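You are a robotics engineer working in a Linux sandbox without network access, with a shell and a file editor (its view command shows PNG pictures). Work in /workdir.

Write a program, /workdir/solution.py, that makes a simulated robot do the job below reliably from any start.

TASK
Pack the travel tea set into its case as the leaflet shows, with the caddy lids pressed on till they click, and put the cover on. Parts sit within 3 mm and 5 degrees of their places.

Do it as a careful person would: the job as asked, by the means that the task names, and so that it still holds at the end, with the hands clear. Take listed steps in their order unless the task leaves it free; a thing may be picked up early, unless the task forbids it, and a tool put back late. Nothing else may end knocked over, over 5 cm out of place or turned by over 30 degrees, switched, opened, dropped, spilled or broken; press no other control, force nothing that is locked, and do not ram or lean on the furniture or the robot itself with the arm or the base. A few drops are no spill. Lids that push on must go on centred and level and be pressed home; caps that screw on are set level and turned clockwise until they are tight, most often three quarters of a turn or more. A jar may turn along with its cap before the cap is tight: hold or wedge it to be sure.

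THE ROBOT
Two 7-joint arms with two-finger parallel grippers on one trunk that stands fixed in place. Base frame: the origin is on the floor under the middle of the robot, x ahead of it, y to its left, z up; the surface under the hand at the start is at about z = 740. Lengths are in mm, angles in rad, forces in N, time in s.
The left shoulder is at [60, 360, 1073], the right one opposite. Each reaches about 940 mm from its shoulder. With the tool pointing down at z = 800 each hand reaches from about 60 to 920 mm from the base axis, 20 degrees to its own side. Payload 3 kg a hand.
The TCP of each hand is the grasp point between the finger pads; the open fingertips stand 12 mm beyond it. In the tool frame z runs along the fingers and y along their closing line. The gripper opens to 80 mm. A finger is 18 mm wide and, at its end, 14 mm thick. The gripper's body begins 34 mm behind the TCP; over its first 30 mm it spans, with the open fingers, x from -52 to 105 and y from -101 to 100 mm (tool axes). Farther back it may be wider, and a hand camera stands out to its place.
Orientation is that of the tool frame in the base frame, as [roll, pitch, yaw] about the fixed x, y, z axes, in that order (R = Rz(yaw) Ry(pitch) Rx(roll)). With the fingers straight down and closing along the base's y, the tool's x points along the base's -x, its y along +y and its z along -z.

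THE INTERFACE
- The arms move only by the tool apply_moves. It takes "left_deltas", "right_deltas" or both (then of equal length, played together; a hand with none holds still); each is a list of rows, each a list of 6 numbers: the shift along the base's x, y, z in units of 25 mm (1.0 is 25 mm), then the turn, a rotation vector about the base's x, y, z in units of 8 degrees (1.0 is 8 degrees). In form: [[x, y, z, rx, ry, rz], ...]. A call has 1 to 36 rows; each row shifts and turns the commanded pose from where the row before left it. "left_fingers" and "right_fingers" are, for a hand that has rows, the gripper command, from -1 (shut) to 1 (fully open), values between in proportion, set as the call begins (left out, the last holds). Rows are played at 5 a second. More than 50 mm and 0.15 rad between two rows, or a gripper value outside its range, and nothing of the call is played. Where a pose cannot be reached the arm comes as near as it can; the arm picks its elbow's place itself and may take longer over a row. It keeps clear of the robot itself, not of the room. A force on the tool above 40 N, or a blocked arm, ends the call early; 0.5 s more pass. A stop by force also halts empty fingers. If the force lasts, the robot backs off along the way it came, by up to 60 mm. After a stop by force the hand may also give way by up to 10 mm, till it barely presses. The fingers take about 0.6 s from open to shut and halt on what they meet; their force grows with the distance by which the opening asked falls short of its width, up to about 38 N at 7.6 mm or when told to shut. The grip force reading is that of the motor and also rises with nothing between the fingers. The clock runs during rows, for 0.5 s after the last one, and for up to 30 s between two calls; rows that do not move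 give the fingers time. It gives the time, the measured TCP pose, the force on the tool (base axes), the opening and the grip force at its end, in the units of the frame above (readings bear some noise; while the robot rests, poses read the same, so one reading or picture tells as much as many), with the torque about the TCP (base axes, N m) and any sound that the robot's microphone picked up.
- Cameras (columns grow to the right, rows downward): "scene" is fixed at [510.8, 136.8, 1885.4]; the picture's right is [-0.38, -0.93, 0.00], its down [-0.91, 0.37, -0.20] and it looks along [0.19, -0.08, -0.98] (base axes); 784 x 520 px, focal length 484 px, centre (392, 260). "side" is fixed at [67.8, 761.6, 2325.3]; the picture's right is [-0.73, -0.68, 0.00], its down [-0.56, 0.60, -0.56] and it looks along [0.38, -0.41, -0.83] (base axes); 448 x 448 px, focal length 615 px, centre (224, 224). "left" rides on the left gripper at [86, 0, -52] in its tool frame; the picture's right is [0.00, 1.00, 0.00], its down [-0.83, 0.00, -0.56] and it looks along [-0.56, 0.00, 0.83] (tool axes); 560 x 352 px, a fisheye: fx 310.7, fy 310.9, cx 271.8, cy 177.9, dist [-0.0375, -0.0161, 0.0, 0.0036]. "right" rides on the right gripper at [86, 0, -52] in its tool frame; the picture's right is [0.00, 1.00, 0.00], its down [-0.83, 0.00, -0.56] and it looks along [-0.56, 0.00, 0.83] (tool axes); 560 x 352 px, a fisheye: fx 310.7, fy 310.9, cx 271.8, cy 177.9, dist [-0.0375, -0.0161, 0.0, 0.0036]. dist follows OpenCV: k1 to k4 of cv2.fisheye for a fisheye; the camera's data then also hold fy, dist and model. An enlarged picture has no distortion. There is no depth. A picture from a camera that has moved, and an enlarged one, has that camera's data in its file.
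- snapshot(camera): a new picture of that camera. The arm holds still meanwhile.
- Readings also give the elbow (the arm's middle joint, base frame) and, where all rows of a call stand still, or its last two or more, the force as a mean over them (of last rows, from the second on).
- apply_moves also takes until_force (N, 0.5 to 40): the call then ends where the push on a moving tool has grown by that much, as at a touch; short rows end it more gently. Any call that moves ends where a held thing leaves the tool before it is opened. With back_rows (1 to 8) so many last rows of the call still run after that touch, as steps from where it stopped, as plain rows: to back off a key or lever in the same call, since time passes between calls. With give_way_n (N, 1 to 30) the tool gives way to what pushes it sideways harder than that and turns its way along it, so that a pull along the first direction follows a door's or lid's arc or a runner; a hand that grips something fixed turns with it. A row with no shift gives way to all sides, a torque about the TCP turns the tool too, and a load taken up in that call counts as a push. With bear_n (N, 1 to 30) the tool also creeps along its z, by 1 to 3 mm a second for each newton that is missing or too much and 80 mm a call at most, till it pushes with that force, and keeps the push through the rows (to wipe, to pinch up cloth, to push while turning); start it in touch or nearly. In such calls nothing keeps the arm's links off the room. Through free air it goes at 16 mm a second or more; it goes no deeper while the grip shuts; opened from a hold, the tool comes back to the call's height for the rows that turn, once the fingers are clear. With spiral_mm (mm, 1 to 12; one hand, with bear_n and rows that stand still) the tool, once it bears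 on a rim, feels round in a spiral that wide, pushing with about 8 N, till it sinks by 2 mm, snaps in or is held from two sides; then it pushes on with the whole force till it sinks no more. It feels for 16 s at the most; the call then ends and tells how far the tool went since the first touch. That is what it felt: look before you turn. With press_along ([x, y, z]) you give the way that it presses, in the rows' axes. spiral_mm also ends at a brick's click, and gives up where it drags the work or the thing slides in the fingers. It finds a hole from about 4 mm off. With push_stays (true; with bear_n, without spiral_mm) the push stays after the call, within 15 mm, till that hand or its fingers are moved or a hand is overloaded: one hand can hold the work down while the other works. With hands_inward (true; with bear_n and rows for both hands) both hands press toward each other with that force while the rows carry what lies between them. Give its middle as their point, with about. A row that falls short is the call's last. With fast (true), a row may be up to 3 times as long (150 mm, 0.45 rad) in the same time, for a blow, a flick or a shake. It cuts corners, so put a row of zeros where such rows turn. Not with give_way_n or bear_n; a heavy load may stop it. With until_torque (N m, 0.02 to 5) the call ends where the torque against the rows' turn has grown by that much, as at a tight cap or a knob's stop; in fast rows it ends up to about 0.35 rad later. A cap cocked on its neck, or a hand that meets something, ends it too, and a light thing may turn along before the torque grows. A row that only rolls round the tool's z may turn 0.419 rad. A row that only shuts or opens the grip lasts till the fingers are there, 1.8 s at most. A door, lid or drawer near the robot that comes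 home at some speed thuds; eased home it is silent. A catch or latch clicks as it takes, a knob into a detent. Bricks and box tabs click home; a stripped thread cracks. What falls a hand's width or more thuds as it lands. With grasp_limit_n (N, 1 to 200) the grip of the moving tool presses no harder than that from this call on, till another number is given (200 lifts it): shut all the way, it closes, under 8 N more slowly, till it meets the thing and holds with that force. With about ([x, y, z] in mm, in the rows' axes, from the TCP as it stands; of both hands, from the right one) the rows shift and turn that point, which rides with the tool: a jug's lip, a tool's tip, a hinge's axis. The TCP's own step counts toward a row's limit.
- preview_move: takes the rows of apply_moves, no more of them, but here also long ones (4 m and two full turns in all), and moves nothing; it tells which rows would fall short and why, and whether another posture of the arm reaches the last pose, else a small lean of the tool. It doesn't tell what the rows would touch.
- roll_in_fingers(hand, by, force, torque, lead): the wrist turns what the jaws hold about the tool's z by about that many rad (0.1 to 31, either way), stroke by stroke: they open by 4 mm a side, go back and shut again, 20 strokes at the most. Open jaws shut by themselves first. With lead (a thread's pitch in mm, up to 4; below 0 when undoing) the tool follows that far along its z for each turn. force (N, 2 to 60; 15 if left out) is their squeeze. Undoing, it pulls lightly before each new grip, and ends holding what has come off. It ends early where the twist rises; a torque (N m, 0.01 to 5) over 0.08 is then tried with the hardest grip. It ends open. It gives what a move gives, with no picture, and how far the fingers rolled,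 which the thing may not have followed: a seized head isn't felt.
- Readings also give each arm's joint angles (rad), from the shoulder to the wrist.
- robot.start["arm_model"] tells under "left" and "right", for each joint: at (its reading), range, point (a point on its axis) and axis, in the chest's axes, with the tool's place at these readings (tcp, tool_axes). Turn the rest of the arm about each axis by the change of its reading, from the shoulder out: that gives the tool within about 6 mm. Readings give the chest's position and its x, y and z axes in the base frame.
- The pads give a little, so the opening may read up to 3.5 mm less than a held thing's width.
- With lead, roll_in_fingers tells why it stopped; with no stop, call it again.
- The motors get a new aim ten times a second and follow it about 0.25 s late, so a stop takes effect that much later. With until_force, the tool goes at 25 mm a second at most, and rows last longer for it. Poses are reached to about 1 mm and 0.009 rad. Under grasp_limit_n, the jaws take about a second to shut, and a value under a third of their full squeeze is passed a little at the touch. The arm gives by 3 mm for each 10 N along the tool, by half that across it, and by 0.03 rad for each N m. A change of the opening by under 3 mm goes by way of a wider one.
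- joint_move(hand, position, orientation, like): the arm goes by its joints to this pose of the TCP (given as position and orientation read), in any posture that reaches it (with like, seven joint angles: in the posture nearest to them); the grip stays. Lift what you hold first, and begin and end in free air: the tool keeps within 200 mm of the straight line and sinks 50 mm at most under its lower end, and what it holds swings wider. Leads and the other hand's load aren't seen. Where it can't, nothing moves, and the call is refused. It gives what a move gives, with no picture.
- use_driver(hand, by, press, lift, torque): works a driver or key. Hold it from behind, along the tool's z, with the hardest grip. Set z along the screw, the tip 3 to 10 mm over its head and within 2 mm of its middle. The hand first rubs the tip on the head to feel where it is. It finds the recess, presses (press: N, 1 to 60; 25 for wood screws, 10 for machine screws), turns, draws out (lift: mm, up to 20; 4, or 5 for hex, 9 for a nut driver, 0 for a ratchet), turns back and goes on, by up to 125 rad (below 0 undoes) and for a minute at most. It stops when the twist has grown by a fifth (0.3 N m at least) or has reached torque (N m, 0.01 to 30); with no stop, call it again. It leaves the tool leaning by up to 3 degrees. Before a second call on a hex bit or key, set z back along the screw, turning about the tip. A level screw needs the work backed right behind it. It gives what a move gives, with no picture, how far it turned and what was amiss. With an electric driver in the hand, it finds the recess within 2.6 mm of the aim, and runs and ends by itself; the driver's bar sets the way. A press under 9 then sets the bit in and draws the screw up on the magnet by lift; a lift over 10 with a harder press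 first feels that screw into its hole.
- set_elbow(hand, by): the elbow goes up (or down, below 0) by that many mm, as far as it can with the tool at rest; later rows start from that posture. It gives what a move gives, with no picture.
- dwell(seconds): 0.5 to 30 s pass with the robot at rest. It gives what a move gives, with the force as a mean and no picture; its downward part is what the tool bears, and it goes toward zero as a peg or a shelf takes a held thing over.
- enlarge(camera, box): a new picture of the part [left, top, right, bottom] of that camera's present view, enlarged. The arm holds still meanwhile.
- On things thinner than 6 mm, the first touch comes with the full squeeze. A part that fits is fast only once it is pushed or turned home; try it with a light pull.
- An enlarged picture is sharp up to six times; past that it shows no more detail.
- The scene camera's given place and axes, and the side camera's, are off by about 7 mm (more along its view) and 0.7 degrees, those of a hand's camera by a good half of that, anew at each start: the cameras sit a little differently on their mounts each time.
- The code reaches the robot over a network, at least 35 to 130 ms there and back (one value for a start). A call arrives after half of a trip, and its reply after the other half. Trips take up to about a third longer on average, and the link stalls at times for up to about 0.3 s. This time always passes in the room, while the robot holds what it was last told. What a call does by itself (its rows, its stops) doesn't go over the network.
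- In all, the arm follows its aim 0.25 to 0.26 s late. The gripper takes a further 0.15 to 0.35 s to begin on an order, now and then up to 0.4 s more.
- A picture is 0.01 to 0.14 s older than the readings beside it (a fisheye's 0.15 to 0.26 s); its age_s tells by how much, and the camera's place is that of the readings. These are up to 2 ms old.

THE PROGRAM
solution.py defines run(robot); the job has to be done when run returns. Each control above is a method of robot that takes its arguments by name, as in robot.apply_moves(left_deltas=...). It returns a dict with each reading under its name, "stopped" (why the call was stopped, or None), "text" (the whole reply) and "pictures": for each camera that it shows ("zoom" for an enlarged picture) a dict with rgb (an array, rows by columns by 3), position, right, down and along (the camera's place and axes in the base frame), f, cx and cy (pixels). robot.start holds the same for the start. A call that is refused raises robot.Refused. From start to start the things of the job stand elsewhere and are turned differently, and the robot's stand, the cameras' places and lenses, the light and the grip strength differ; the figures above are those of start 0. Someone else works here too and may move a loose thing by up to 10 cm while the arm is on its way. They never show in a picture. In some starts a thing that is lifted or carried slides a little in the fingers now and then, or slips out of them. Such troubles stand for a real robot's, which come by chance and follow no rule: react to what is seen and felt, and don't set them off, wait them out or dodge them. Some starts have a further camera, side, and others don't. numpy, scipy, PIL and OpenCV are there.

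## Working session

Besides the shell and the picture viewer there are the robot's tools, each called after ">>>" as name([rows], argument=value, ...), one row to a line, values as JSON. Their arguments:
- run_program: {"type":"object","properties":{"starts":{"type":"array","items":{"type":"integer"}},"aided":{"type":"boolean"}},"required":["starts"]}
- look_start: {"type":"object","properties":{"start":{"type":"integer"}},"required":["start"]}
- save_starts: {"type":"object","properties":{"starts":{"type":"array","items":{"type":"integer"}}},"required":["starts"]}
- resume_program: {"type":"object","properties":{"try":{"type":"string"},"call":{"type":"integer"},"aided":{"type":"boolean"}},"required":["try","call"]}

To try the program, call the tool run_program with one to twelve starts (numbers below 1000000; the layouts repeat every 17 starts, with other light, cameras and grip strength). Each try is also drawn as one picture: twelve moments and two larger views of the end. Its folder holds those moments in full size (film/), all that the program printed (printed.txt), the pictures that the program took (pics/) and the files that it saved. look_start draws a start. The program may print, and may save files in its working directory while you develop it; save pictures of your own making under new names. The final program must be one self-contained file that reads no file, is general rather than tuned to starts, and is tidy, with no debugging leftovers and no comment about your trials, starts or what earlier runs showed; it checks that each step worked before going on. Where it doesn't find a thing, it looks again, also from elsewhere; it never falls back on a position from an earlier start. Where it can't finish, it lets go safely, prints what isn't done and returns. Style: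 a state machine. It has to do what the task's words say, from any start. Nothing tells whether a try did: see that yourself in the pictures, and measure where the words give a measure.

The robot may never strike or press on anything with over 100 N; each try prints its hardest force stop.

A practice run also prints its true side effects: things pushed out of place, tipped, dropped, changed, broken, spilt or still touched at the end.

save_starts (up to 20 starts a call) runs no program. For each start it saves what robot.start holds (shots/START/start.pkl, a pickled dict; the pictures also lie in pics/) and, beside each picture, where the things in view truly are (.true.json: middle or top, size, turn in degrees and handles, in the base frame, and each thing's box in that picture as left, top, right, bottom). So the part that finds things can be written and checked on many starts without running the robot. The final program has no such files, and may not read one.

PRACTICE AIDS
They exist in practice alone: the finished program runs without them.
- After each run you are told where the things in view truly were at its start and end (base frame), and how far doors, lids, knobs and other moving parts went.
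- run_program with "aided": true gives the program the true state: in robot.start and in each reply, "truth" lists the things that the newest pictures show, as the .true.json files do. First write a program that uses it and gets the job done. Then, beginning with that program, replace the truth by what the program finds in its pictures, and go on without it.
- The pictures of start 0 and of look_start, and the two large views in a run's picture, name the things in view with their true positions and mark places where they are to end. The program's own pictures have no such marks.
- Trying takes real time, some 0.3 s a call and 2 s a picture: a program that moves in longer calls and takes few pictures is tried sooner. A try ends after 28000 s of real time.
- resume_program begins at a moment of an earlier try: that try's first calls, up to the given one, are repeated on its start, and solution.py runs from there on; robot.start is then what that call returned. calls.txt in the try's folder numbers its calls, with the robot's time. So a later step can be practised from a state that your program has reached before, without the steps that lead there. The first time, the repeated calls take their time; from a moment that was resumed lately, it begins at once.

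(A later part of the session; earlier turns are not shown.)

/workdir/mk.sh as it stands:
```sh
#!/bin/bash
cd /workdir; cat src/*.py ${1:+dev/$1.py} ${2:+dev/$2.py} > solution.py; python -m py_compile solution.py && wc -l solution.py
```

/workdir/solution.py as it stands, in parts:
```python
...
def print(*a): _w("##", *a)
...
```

```bash
cd /workdir; for s in 194 195 200 204; do echo == $s; grep -E "^##|DRIVER|plan |FOUND|_approach_" runs/038_start$s/log.txt | grep -v "^## held" | cut -c1-150; done
```

```text
== 194
DRIVER lay infuser None
DRIVER lay strainer ('right', array([ 834.1, -468.9,  753.6]), array([ 2.8, 10.5, 13.4]), array([ 834.1, -468.9,  771.8]), array([-105.,   -0.,    0.]
  f002_approach_strainer c44 ok=True m0.74 at[ 833.1 -468.6  740.3] yaw-0.00 lean0.0 moved[-1.   0.2  0. ] [-0.  0. -0.]
  FOUND e068_strainer site[ 832.4 -465.   780.3] -> [ 834.5 -468.5  760.2] lean55 m0.71 cpu5
DRIVER push strainer None
  plan right strainer at[ 837.9 -458.1  752.5] to[ 812.6 -455.5  746. ] lean55>23 cost3.3 LIFT grasp[-1.7  0.  29.1] open71.3650334708961 cpu0.3
  f005_approach_strainer c70 ok=True m0.92 at[ 837.9 -458.4  752.5] yaw-110.99 lean54.7 moved[ 0.  -0.2 -0. ] [-0.  0.  0.]
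  FOUND e096_strainer site[ 813.  -456.5  753.6] -> [ 812.7 -456.5  753.3] lean0 m0.81 cpu5
DRIVER lay pitcher ('right', array([ 813.5, -371.1,  769.3]), array([ 1.1, 26.3, 23.3]), array([ 813.6, -369.3,  785.3]), array([87.7, 38. , -0. ]))
  f008_approach_pitcher c98 ok=True m0.75 at[ 813.5 -371.2  740.3] yaw-105.38 lean0.0 moved[-0.  -0.1 -0. ] [ 0. -0.  3.]
  FOUND e122_pitcher site[ 819.8 -371.6  780.3] -> [ 816.9 -390.9  766.5] lean90 m0.88 cpu8
DRIVER push pitcher None
  plan right pitcher at[ 817.6 -361.9  766.5] to[ 810.  -371.3  749.7] lean90>23 cost5.1 LIFT grasp[-2.7 -0.4 31.2] open67.84900504778372 cpu0.4
  f011_approach_pitcher c124 ok=True m0.86 at[ 817.5 -362.   766.5] yaw-95.09 lean90.0 moved[-0.  -0.1 -0. ] [-0.  0. -0.]
  FOUND e151_pitcher site[ 812.4 -374.4  769.3] -> [ 812.3 -374.6  768.9] lean0 m0.72 cpu8
DRIVER lay red caddy ('right', array([ 621.2, -191.5,  769.8]), array([-0. , 26.7, 19.1]), array([ 621.2, -189.9,  792.3]), array([90., 32.,  0.]))
  f014_approach_red_caddy c153 ok=True m0.75 at[ 622.  -191.2  740.3] yaw0.00 lean0.0 moved[0.8 0.3 0. ] [-0. -0. -0.]
  FOUND e179_red_caddy site[ 617.2 -192.4  780.3] -> [ 622.  -189.9  762.2] lean90 m0.76 cpu5
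DRIVER push red caddy ('left', array([ 622. , -189.9,  762.2]), array([ 15.5, -58. ,   0. ]), array([ 609.6, -143.6,  757.3]), array([-80.,   0.,   0.
  f017_approach_red_caddy c186 ok=True m0.74 at[ 620.9 -160.1  762.2] yaw-88.11 lean90.0 moved[-0.1  0.4  0. ] [-0.   0.  -0.1]
  FOUND e206_red_caddy site[ 629.8 -241.5  780.3] -> [ 634.6 -239.3  761.7] lean91 m0.77 cpu5
  plan right red caddy at[ 629.8 -210.2  762. ] to[629.7  74.2 747.5] lean91>21 cost5.0 LIFT grasp[-2.9  0.  31.6] open57.955694927817845 cpu0.4
  f019_approach_red_caddy c208 ok=True m0.68 at[ 629.4 -210.3  762. ] yaw-79.61 lean90.7 moved[-0.5 -0.1 -0. ] [-0.  -0.   0.4]
  FOUND e233_red_caddy site[630.8  72.3 769.8] -> [630.6  73.3 769.3] lean0 m0.70 cpu5
## Not done: scoop, lower cup 1, lower cup 2, lower cup 3, upper cup 1, upper cup 2, upper cup 3, blue caddy, red caddy, lid of the blue caddy, lid of
== 195
DRIVER lay infuser None
DRIVER lay strainer ('right', array([ 839. , -444.1,  753.6]), array([ -2.8, -10.5,  13.4]), array([ 838.5, -446.1,  774.7]), array([-105.,   44.,    
  f002_approach_strainer c45 ok=True m0.96 at[ 838.1 -443.9  740.3] yaw0.00 lean0.0 moved[-0.9  0.2 -0. ] [ 0. -0.  0.]
  FOUND e072_strainer site[ 831.4 -433.7  780.3] -> [ 840.1 -443.9  760.5] lean54 m0.68 cpu5
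DRIVER push strainer ('right', array([ 840.1, -443.9,  760.5]), array([ -9.1, -33.8,   0. ]), array([ 845.3, -424.5,  778.5]), array([ 60., -10.,   0.
  f005_approach_strainer c76 ok=True m0.61 at[ 837.4 -454.7  752.8] yaw84.74 lean54.3 moved[ 0.1 -0.4  0. ] [ 0. -0.  0.]
  FOUND e098_strainer site[ 832.5 -471.6  753.6] -> [ 832.3 -471.4  753.5] lean1 m0.72 cpu7
DRIVER lay pitcher ('right', array([ 817. , -346.6,  769.3]), array([  6.9, -25.4,  23.3]), array([ 817.4, -347.8,  785.1]), array([105.2, -26. ,  -0.
  f007_approach_pitcher c100 ok=True m0.49 at[ 816.8 -346.1  740.3] yaw-75.44 lean0.0 moved[-0.2  0.5 -0. ] [ 0.   0.  -1.8]
  FOUND e125_pitcher site[ 800.1 -308.2  780.3] -> [ 807.5 -329.3  768. ] lean91 m0.75 cpu7
DRIVER push pitcher ('right', array([ 807.5, -329.3,  768. ]), array([ 17.5, -30.3,   0. ]), array([ 777.5, -277.3,  782. ]), array([0., 0., 0.]))
  f010_approach_pitcher c129 ok=True m0.60 at[ 814.8 -357.8  768.4] yaw-85.34 lean90.7 moved[-0.  -0.4  0. ] [ 0.   0.  -0.2]
  FOUND e151_teapot_lid site[ 859.5 -276.6  753.1] -> [ 859.5 -276.5  753.6] lean1 m0.65 cpu5
  FOUND e157_pitcher site[ 814.1 -325.9  780.3] -> [ 821.3 -349.3  766.6] lean91 m0.77 cpu7
  plan right pitcher at[ 829.2 -377.2  766.9] to[ 878.4 -373.6  751.2] lean91>27 cost8.5 LIFT grasp[-2.7  1.1 48.8] open67.84900504778372 cpu0.3
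  f012_approach_pitcher c159 ok=True m0.61 at[ 828.5 -376.8  766.9] yaw126.77 lean90.5 moved[-0.7  0.4 -0. ] [0.  0.  0.4]
  FOUND e186_pitcher site[ 879.1 -361.6  769.3] -> [ 879.2 -361.4  769.5] lean0 m0.82 cpu8
DRIVER lay red caddy ('right', array([ 739.2, -282.4,  769.8]), array([13.4, 23.2, 19.1]), array([ 740. , -281. ,  792.3]), array([60., 32., -0.]))
  f015_approach_red_caddy c188 ok=True m0.77 at[ 739.  -282.5  740.3] yaw0.00 lean0.0 moved[-0.2 -0.1 -0. ] [-0.  0.  0.]
  FOUND e214_red_caddy site[ 733.5 -278.6  780.3] -> [ 744.1 -283.   761.5] lean90 m0.70 cpu4
DRIVER push red caddy None
  plan right red caddy at[ 759.6 -257.9  761.6] to[ 760.  -276.4  746.2] lean90>17 cost4.5 LIFT grasp[-2.7  0.  32.1] open57.955694927817845 cpu0.3
  f018_approach_red_caddy c216 ok=True m0.64 at[ 759.8 -257.9  761.6] yaw-121.56 lean90.3 moved[0.2 0.  0. ] [-0.  -0.   0.2]
  FOUND e241_red_caddy site[ 760.8 -276.7  769.8] -> [ 760.6 -276.8  769.5] lean0 m0.72 cpu4
## Not done: scoop, lower cup 1, lower cup 2, lower cup 3, upper cup 1, upper cup 2, upper cup 3, blue caddy, red caddy, lid of the blue caddy, lid of
== 200
DRIVER lay infuser None
DRIVER lay strainer ('right', array([ 808.8, -470.3,  753.6]), array([ 2.8, 10.5, 13.4]), array([ 809.1, -469.3,  774.2]), array([75., 20., -0.]))
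  f002_approach_strainer c46 ok=True m0.85 at[ 809.  -470.4  740.3] yaw-0.00 lean0.0 moved[ 0.1 -0.   0. ] [ 0. -0. -0.]
  FOUND e071_strainer site[ 808.3 -460.9  780.3] -> [ 815.1 -470.2  760.1] lean53 m0.64 cpu5
DRIVER push strainer ('right', array([ 815.1, -470.2,  760.1]), array([30.3, 17.5,  0. ]), array([ 780.5, -490.2,  779.8]), array([40., 10.,  0.]))
  f005_approach_strainer c75 ok=True m0.70 at[ 815.5 -459.6  752.2] yaw-93.23 lean53.3 moved[ 0.1 -0.1  0. ] [-0. -0. -0.]
  FOUND e099_strainer site[ 822.6 -457.4  780.3] -> [ 829.3 -467.5  760.4] lean54 m0.85 cpu6
  plan right strainer at[ 837.9 -461.   752.7] to[ 835.  -457.   743.6] lean54>13 cost2.8 LIFT grasp[-1.3 -0.2 20.3] open71.3650334708961 cpu0.2
  f007_approach_strainer c101 ok=True m0.81 at[ 837.7 -461.1  752.7] yaw-152.44 lean54.3 moved[-0.2 -0.1 -0. ] [-0. -0. -0.]
  FOUND e127_strainer site[ 836.7 -457.6  753.6] -> [ 836.6 -457.2  753.6] lean0 m0.85 cpu6
DRIVER lay pitcher ('right', array([ 802.1, -358.7,  769.3]), array([ -2.9, -26.1,  23.2]), array([ 801.9, -360. ,  793.1]), array([ 83.6, -26. ,  -0.
  f010_approach_pitcher c129 ok=True m0.62 at[ 801.9 -359.1  740.3] yaw-73.78 lean0.0 moved[-0.1 -0.4 -0. ] [ 0.  -0.   0.5]
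## carry: the right arm stopped in row 7 (right hand): the held thing left the tool; the commanded pose is now the measured one
  FOUND e151_pitcher site[ 801.  -360.2  769.3] -> [ 800.9 -359.9  769.3] lean0 m0.82 cpu9
DRIVER lay red caddy ('right', array([ 744.6, -257.7,  769.8]), array([ 10.2, -24.7,  19.1]), array([ 745.4, -259.7,  792.2]), array([-67.5,  44. ,  -
  f012_approach_red_caddy c154 ok=True m0.72 at[ 744.8 -258.   740.3] yaw0.00 lean0.0 moved[ 0.1 -0.3 -0. ] [-0. -0.  0.]
  FOUND e182_red_caddy site[ 735.5 -258.8  780.3] -> [ 745.6 -257.7  762.3] lean91 m0.80 cpu5
DRIVER push red caddy None
  plan right red caddy at[ 757.4 -284.8  762.7] to[ 710.  -418.6  746.2] lean91>17 cost13.6 LIFT grasp[-2.7  0.  51.3] open57.955694927817845 cpu0.4
  f015_approach_red_caddy c184 ok=True m0.71 at[ 757.4 -284.9  762.7] yaw113.45 lean90.8 moved[ 0.  -0.1 -0. ] [0.  0.  0.1]
## carry: the right arm stopped in row 8 (right hand): the held thing left the tool; the commanded pose is now the measured one
  FOUND e206_red_caddy site[ 735.5 -258.8  780.3] -> [ 745.6 -257.6  762. ] lean90 m0.83 cpu5
  plan right red caddy at[ 757.7 -284.5  762.2] to[ 710.  -418.6  746.2] lean90>17 cost13.5 LIFT grasp[-2.7  0.  51.3] open57.955694927817845 cpu0.3
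  f017_approach_red_caddy c208 ok=True m0.75 at[ 757.5 -284.7  762.2] yaw114.41 lean90.5 moved[-0.2 -0.2 -0. ] [0. 0. 0.]
## carry: the right arm stopped in row 7 (right hand): the held thing left the tool; the commanded pose is now the measured one
  FOUND e231_red_caddy site[ 733.9 -256.8  780.3] -> [ 745.  -255.8  762.3] lean91 m0.81 cpu5
  plan right red caddy at[ 758.7 -281.9  762.6] to[ 710.  -418.6  746.2] lean91>17 cost15.5 LIFT grasp[-2.7  0.  51.3] open50.955694927817845 cpu0.4
  f019_approach_red_caddy c233 ok=True m0.73 at[ 758.6 -282.2  762.6] yaw117.69 lean90.5 moved[-0.1 -0.3 -0. ] [0. 0. 0.]
  FOUND e260_red_caddy site[ 709.4 -424.7  769.8] -> [ 709.3 -424.7  769.5] lean0 m0.80 cpu4
## Not done: scoop, lower cup 1, lower cup 2, lower cup 3, upper cup 1, upper cup 2, upper cup 3, blue caddy, red caddy, lid of the blue caddy, lid of
== 204
DRIVER lay infuser None
DRIVER lay strainer ('right', array([ 794. , -505.1,  753.4]), array([ 3.1, 11.6, 18.6]), array([ 794.4, -503.6,  774.6]), array([75., 32., -0.]))
  f002_approach_strainer c44 ok=False m0.82 at[ 794.  -505.1  740.1] yaw-0.00 lean0.0 moved[0. 0. 0.] [0. 0. 0.]
  f003_approach_strainer c47 ok=False m0.82 at[ 794.  -505.1  740.1] yaw-0.00 lean0.0 moved[0. 0. 0.] [0. 0. 0.]
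## approach: the strainer is not where it was
  FOUND e062_strainer site[ 849.3 -477.8  753.4] -> [ 849.2 -478.4  753. ] lean1 m0.69 cpu6
DRIVER lay pitcher ('right', array([ 818.2, -369.3,  769.1]), array([ 3. , 26.1, 23.3]), array([ 818.3, -367.7,  793.1]), array([83.5, 32. , -0. ]))
  f005_approach_pitcher c64 ok=True m0.77 at[ 817.9 -369.4  740.1] yaw-96.09 lean0.0 moved[-0.3 -0.  -0. ] [ 0.  -0.  -0.9]
  FOUND e089_pitcher site[ 817.6 -409.2  780.1] -> [ 815.8 -389.6  767.2] lean90 m0.84 cpu8
DRIVER push pitcher ('right', array([ 815.8, -389.6,  767.2]), array([30.3, 17.5,  0. ]), array([ 774.2, -413.6,  780.9]), array([20., 10., -0.]))
  f008_approach_pitcher c93 ok=True m0.66 at[ 818.9 -360.9  767.3] yaw-131.72 lean90.2 moved[-0.4 -0.1  0. ] [-0.   0.   0.1]
  FOUND e113_pitcher site[ 826.  -363.4  780.1] -> [ 836.5 -374.1  766.5] lean90 m0.88 cpu7
  plan right pitcher at[ 829.5 -346.   766.5] to[ 810.  -371.8  751. ] lean90>27 cost7.1 LIFT grasp[-2.7 -1.1 39.8] open67.84900504778372 cpu0.4
  f010_approach_pitcher c115 ok=True m0.63 at[ 829.8 -346.   766.5] yaw-101.92 lean90.0 moved[ 0.3 -0.1 -0. ] [-0.8  3.3 -0.3]
## grasp: the right arm fell short of where it was sent
  FOUND e134_pitcher site[ 825.7 -364.1  780.1] -> [ 836.4 -374.1  766.9] lean90 m0.88 cpu8
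  plan right pitcher at[ 829.4 -345.9  766.9] to[ 810.  -372.7  750.2] lean90>25 cost8.1 LIFT grasp[-2.1 -2.1 57.4] open67.84900504778372 cpu0.5
  f012_approach_pitcher c136 ok=True m0.51 at[ 829.9 -346.5  766.9] yaw-109.06 lean90.1 moved[ 0.5 -0.5 -0. ] [ 1.6 -6.7 -0.4]
  FOUND e162_pitcher site[ 805.6 -366.7  769.1] -> [ 805.4 -366.6  769.2] lean0 m0.77 cpu9
DRIVER lay red caddy ('right', array([ 637.5, -175.1,  769.6]), array([-3.5, 26.5, 19.1]), array([ 637.3, -173.5,  792.1]), array([97.5, 32. , -0. ]))
  f015_approach_red_caddy c164 ok=True m0.75 at[ 637.6 -173.7  740.1] yaw0.00 lean0.0 moved[ 0.   1.4 -0. ] [0. 0. 0.]
  FOUND e188_red_caddy site[ 633.2 -181.1  780.1] -> [ 643.8 -175.5  761.8] lean90 m0.74 cpu5
DRIVER push red caddy ('left', array([ 643.8, -175.5,  761.8]), array([ 0., 85.,  0.]), array([ 643.8, -223.5,  772.5]), array([-80., -20.,   0.]))
  f018_approach_red_caddy c195 ok=True m0.77 at[ 639.8 -145.4  761.8] yaw-82.29 lean90.0 moved[-0.1  0.8  0. ] [ 0.  -0.   0.2]
  FOUND e216_red_caddy site[ 628.7 -103.   780.1] -> [637.4 -98.3 761.2] lean90 m0.76 cpu5
  plan right red caddy at[632.1 -69.3 761.2] to[ 735.  -393.6  746. ] lean90>17 cost8.7 LIFT grasp[-2.7  0.  22.5] open54.955694927817845 cpu0.5
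  f020_approach_red_caddy c218 ok=True m0.74 at[632.  -69.3 761.2] yaw-79.63 lean90.0 moved[-0.1 -0.   0. ] [-0.   0.   0.1]
  FOUND e243_red_caddy site[ 734.8 -393.6  769.6] -> [ 734.6 -393.7  769.3] lean0 m0.69 cpu4
## Not done: scoop, lower cup 1, lower cup 2, lower cup 3, upper cup 1, upper cup 2, upper cup 3, blue caddy, red caddy, lid of the blue caddy, lid of
```

```bash
cd /workdir && grep -n -A14 "e113_pitcher" runs/038_start204/log.txt | cut -c1-330; grep -n -A6 -E "^--- c11[4-8] " runs/038_start204/texts.txt | cut -c1-400
```

```text
104:  FOUND e113_pitcher site[ 826.  -363.4  780.1] -> [ 836.5 -374.1  766.5] lean90 m0.88 cpu7
105-  LOCATED missing [] odd [('pitcher', array([ 829.5, -346. ,  766.5]), 90)]
106-CHOOSE 
107-  plan right pitcher at[ 829.5 -346.   766.5] to[ 810.  -371.8  751. ] lean90>27 cost7.1 LIFT grasp[-2.7 -1.1 39.8] open67.84900504778372 cpu0.4
108-APPROACH 
109-  c114 t261.4 r n8 d[  13.9   38.9 -104.6] -> [ 839.7 -384.5  838.6] ytl[103.6 -15.2  -0.4] F[-0.7 -0.8  0.4] w67.4 g0.0 j[-0.3, 1.2, 0.4] {'right_fingers': 0.6962251261945931}  
110-  f010_approach_pitcher c115 ok=True m0.63 at[ 829.8 -346.   766.5] yaw-101.92 lean90.0 moved[ 0.3 -0.1 -0. ] [-0.8  3.3 -0.3]
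111-GRASP 
112-  c116 t263.0 r n2 d[ -0.4  -0.2 -29.1] -> [ 837.9 -384.   809. ] ytl[103.9 -15.    3. ] F[ 0.2  0.4 -0.3] w67.4 g0.1 j[-0.2, 1.4, 0.3]   
113-  c117 t264.5 r n2 d[ 1.4 -0.7  0.5] -> [ 838.7 -384.9  809.6] ytl[103.9 -15.    2.9] F[-0.1  1.2 -0.2] w67.4 g0.1 j[-0.2, 1.4, 0.3]   
114-  c118 t265.2 r n8 d[  0.6   0.2 -40.2] -> [ 838.7 -384.9  809.4] ytl[103.9 -15.    2.9] F[0.6 0.  0.5] w67.4 g0.0 j[-0.2, 1.4, 0.3] {'until_force': 7.0}  
115-## grasp: the right arm fell short of where it was sent
116-RECOVER 
117-  c119 t266.8 r n5 d[ 0.  0. 60.] -> [ 838.7 -384.9  869.8] ytl[103.9 -15.    2.9] F[0.6 0.1 0.8] w67.4 g0.1 j[-0.2, 1.2, 0.2]   
118-SURVEY 
```

```bash
cd /workdir && grep -h -E "^## [a-z_]+: " runs/0{24,25,26,27,28,29,30,31,32,33,34,35,36,38}*/log.txt 2>/dev/null | sed -E 's/row [0-9]+/row N/; s/(left|right) (arm|hand)/X/g; s/[0-9]+ mm/N mm/' | cut -c1-90 | sort | uniq -c | sort -rn | head -40; grep -B1 -E "fell short|did not get" runs/0{24,25,26,27,28,29,30,31,32,33,34,35,36,38}*/log.txt 2>/dev/null | cut -c1-250; sed -n 118p runs/038_start204/calls.txt; tail -c 600 runs/038_start204/texts.txt
```

```text
    193 ## carry: dropped on purpose
     20 ## carry: the X stopped in row N (X): the held thing left the tool; the commanded pose is 
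     15 ## choose: no way to take the infuser
     15 ## calibrate: the X did not get where it was sent
     12 ## calibrate: the right camera's views of the case do not agree
     10 ## choose: no way to take the teapot
      8 ## seat: the caddy lid stopped N mm short of its place
      8 ## choose: the upper cup 3 is not in sight
      7 ## seat: the cover met something over its place
      7 ## choose: no way to take the scoop
      7 ## approach: the cup is not where it was
      5 ## seat: the cup stopped N mm short of its place
      5 ## choose: no way to take the cover
      4 ## choose: the infuser is not in sight
      4 ## calibrate: the cork is not where it was seen
      4 ## approach: the pitcher is not where it was
      4 ## approach: the caddy lid is not where it was
      2 ## verify: the caddy lid is not where it was put
      2 ## tug: the case did not slide freely
      2 ## seat: the teapot lid stopped N mm short of its place
      2 ## seat: the red caddy stopped N mm short of its place
      2 ## seat: the caddy lid met something over its place
      2 ## seat: the blue caddy stopped N mm short of its place
      2 ## carry: the strainer is not in the fingers as it was
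      2 ## carry: the pitcher is not in the fingers as it was
      2 ## approach: the blue caddy is not where it was
      1 ## seat: the teapot stopped N mm short of its place
      1 ## seat: the X stopped in row N (X): the held thing left the tool; the commanded pose is n
      1 ## release: the X stopped in row N (X): the arm was blocked (forearm on something outside)
      1 ## recover: the X stopped in row N (X): the held thing left the tool; the commanded pose i
      1 ## recover: the X did not get where it was sent
      1 ## put_back: the X stopped in row N (X): the held thing left the tool; the commanded pose 
      1 ## press: the caddy lid did not click
      1 ## locate: the X stopped in row N (X): the force on the tool passed its limit at 40 N (the
      1 ## grasp: the X fell short of where it was sent
      1 ## choose: the lid of the red caddy is not in sight
      1 ## carry: the red caddy is not in the fingers as it was
      1 ## carry: the blue caddy is not in the fingers as it was
      1 ## carry: the X did not get where it was sent
      1 ## approach: the strainer is not where it was
runs/025_start108/log.txt-  c397 t756.8 r n3 d[ 7.9  9.4 -1.1] -> [ 586.9 -236.1 1037.8] ytl[ 43.5 -14.6   0.1] F[ 1.1  0.2 -0.7] w80.0 g0.0 {'right_fingers': 1.0}  
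runs/025_start108/log.txt:## carry: the right arm did not get where it was sent
--
runs/025_start109/log.txt-  c31 t81.1 l n21 d[-29.2  49.1 -95.8] -> [789.8   2.4 886.7] ytl[-115.1   16.     2.6] F[-0.9  0.2  0.7] w0.1 g34.9 {'left_fingers': -1.0}  
runs/025_start109/log.txt:## calibrate: the left arm did not get where it was sent
--
runs/025_start109/log.txt-  c47 t121.5 l n21 d[-28.8  50.2 -98.3] -> [791.1  -2.1 890.9] ytl[-119.1   16.9    2.4] F[-0.1  0.6 -0.1] w0.0 g35.0 {'left_fingers': -1.0}  
runs/025_start109/log.txt:## calibrate: the left arm did not get where it was sent
--
runs/025_start109/log.txt-  c62 t159.8 l n21 d[-26.9  48.3 -61.2] -> [788.8   2.  853.4] ytl[-114.7   16.1    2.5] F[ 0.  -0.3 -0.7] w0.0 g34.9 {'left_fingers': -1.0}  
runs/025_start109/log.txt:## calibrate: the left arm did not get where it was sent
--
runs/025_start109/log.txt-  c78 t201.5 l n21 d[-31.8  48.  -99.4] -> [785.    6.1 879.4] ytl[-108.    15.1    2.6] F[ 0.1 -0.2 -0.3] w0.0 g34.8 {'left_fingers': -1.0}  
runs/025_start109/log.txt:## calibrate: the left arm did not get where it was sent
--
runs/025_start109/log.txt-  c95 t242.4 l n21 d[-28.3  49.5 -97.9] -> [788.7   0.4 887.4] ytl[-115.3   16.1    2.5] F[ 0.  -0.7  0.2] w0.0 g32.6 {'left_fingers': -1.0}  
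runs/025_start109/log.txt:## calibrate: the left arm did not get where it was sent
--
runs/025_start109/log.txt-  c111 t282.4 l n20 d[-27.4  47.1 -97.2] -> [791.6  -1.4 894.3] ytl[-119.3   16.8    2.5] F[-0.5 -0.2  0.4] w0.0 g34.9 {'left_fingers': -1.0}  
runs/025_start109/log.txt:## calibrate: the left arm did not get where it was sent
--
runs/025_start109/log.txt-  c126 t320.4 l n21 d[-30.5  47.1 -62.2] -> [794.8  -1.7 858.4] ytl[-121.9   17.7    2.4] F[ 0.1  0.7 -0.6] w0.0 g34.9 {'left_fingers': -1.0}  
runs/025_start109/log.txt:## calibrate: the left arm did not get where it was sent
--
runs/025_start109/log.txt-  c142 t360.9 l n21 d[-28.7  48.7 -97.2] -> [790.7  -0.9 889.6] ytl[-118.8   16.8    2.2] F[-0.5 -0.4 -1. ] w0.0 g34.8 {'left_fingers': -1.0}  
runs/025_start109/log.txt:## calibrate: the left arm did not get where it was sent
--
runs/025_start109/log.txt-  c159 t402.4 l n20 d[-25.9  47.2 -99.1] -> [787.1  -0.3 892. ] ytl[-115.1   16.1    2.4] F[ 0.  -0.2  0. ] w0.0 g34.6 {'left_fingers': -1.0}  
runs/025_start109/log.txt:## calibrate: the left arm did not get where it was sent
--
runs/025_start109/log.txt-  c174 t442.1 l n21 d[-33.1  49.8 -61.3] -> [794.4  -1.1 855.5] ytl[-121.2   17.5    2.7] F[0.7 0.6 0.4] w0.0 g34.7 {'left_fingers': -1.0}  
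runs/025_start109/log.txt:## calibrate: the left arm did not get where it was sent
--
runs/025_start109/log.txt-  c190 t484.1 l n21 d[-28.3  48.3 -96.1] -> [790.9  -1.3 890.5] ytl[-118.4   16.8    2.6] F[0.5 0.2 0.4] w0.0 g34.6 {'left_fingers': -1.0}  
runs/025_start109/log.txt:## calibrate: the left arm did not get where it was sent
--
runs/025_start109/log.txt-  c205 t524.0 l n21 d[-29.6  48.9 -99. ] -> [791.6  -0.7 890.2] ytl[-119.    17.     2.6] F[ 0.   0.  -0.7] w0.0 g34.8 {'left_fingers': -1.0}  
runs/025_start109/log.txt:## calibrate: the left arm did not get where it was sent
--
runs/025_start109/log.txt-  c220 t563.5 l n21 d[-27.5  48.3 -95.5] -> [787.7   2.  884.6] ytl[-113.9   15.8    2.3] F[-0.2 -0.7 -0.8] w0.0 g24.5 {'left_fingers': -1.0}  
runs/025_start109/log.txt:## calibrate: the left arm did not get where it was sent
--
runs/025_start109/log.txt-  c222 t565.6 l n3 d[ 0.9 -3.1 21.9] -> [785.5   2.8 935.7] ytl[-113.8   15.8    2.3] F[-0.1  0.6  0.4] w0.0 g24.6   
runs/025_start109/log.txt:## recover: the left arm did not get where it was sent
--
runs/025_start109/log.txt-  c237 t605.6 l n21 d[-30.5  48.2 -97.9] -> [789.3   1.  886.4] ytl[-115.2   16.1    2.5] F[-0.5  0.1 -0.1] w0.0 g34.3 {'left_fingers': -1.0}  
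runs/025_start109/log.txt:## calibrate: the left arm did not get where it was sent
--
runs/025_start109/log.txt-  c254 t647.5 l n20 d[-25.8  46.7 -61. ] -> [788.8   1.9 854.1] ytl[-115.    16.2    2.6] F[-0.1  0.3  0.1] w0.0 g34.8 {'left_fingers': -1.0}  
runs/025_start109/log.txt:## calibrate: the left arm did not get where it was sent
--
runs/038_start204/log.txt-  c118 t265.2 r n8 d[  0.6   0.2 -40.2] -> [ 838.7 -384.9  809.4] ytl[103.9 -15.    2.9] F[0.6 0.  0.5] w67.4 g0.0 j[-0.2, 1.4, 0.3] {'until_force': 7.0}  
runs/038_start204/log.txt:## grasp: the right arm fell short of where it was sent
118 265.2 s apply_moves
ed in row 5 (right hand): the force on the tool changed by as much as was asked; the commanded pose now lies on the row's line, as far along as the tool got
--- c171 [-0.595, 0.89, 0.778, 1.993, -0.01, 0.518, -1.707]
stopped in row 7 (right hand): the force on the tool changed by as much as was asked; the commanded pose now lies on the row's line, as far along as the tool got
--- c226 [-0.176, 0.986, -0.07, 1.414, 0.958, 1.216, 0.77]
stopped in row 7 (right hand): the force on the tool changed by as much as was asked; the commanded pose now lies on the row's line, as far along as the tool got
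```

```bash
cd /workdir && ls && cp -r src src_038 && ./mk.sh && wc solution.py && python -c "import ast;ast.parse(open('solution.py').read());print('ok')" && grep -n "open(\|pickle\|truth\|np.load\|imwrite\|imread" solution.py | head; diff -r src_036 src
```

```text
__pycache__
dev
mk.sh
pics
runs
shots
solution.py
src
src_018
src_021
src_024
src_025
src_028
src_029
src_031
src_033
src_035
src_036
start0
tmp
2346 solution.py
  2346  14157 118430 solution.py
ok
diff -r src_036/f_job.py src/f_job.py
11c11
< PATIENCE = 16       # so many plans and troubles in a row, with nothing packed in between, end the job
---
> PATIENCE = 20       # so many plans and troubles in a row, with nothing packed in between, end the job
80a81
>         self.doubted = np.full(3, np.inf)       # where a thing was last missed by the hand over it
413a415,424
>     def measure(self, thing):
>         """Fits a loose thing anew from where the hand is. Returns whether it is there."""
>         view, before = self.look_at(thing, 20.0), thing.pose
>         if thing.kind in (TEAPOT, PITCHER) and self.stands_on_table(thing):
>             orient(thing, view, self.others(thing), 8)
>         if self.refit(thing, [view], 8.0, 4.0):
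>             return True
>         thing.pose = before
>         return False
> 
585,586c596,600
<         """Hovers over the thing and measures where it is."""
<         arm, thing = self.arm, self.plan.thing
---
>         """Hovers over the thing and measures where it is; since the fingers may hide it, also from higher up.
> 
>         What is not seen from here is searched for anew, unless that search has just found it at the same place again.
>         """
>         arm, thing, before = self.arm, self.plan.thing, self.plan.thing.pose
589,593c603,609
<         view, before = self.look_at(thing, 20.0), thing.pose
<         if thing.kind in (TEAPOT, PITCHER) and self.stands_on_table(thing):
<             orient(thing, view, self.others(thing), 8)
<         if not self.refit(thing, [view], 8.0, 4.0):
<             raise Trouble(f"the {thing.kind.name} is not where it was")
---
>         if self.plan.manner is Manner.PUSH or not self.measure(thing):
>             arm.move(shifted(arm.pose, UP * max(HIGH - arm.pose[2, 3], 30)))
>             arm.grip(FULL_OPENING)
>             if not self.measure(thing) and norm(thing.middle - self.doubted) > 3:
>                 self.doubted = thing.middle
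>                 raise Trouble(f"the {thing.kind.name} is not where it was")
>             arm.grip(self.plan.opening, 6)
```

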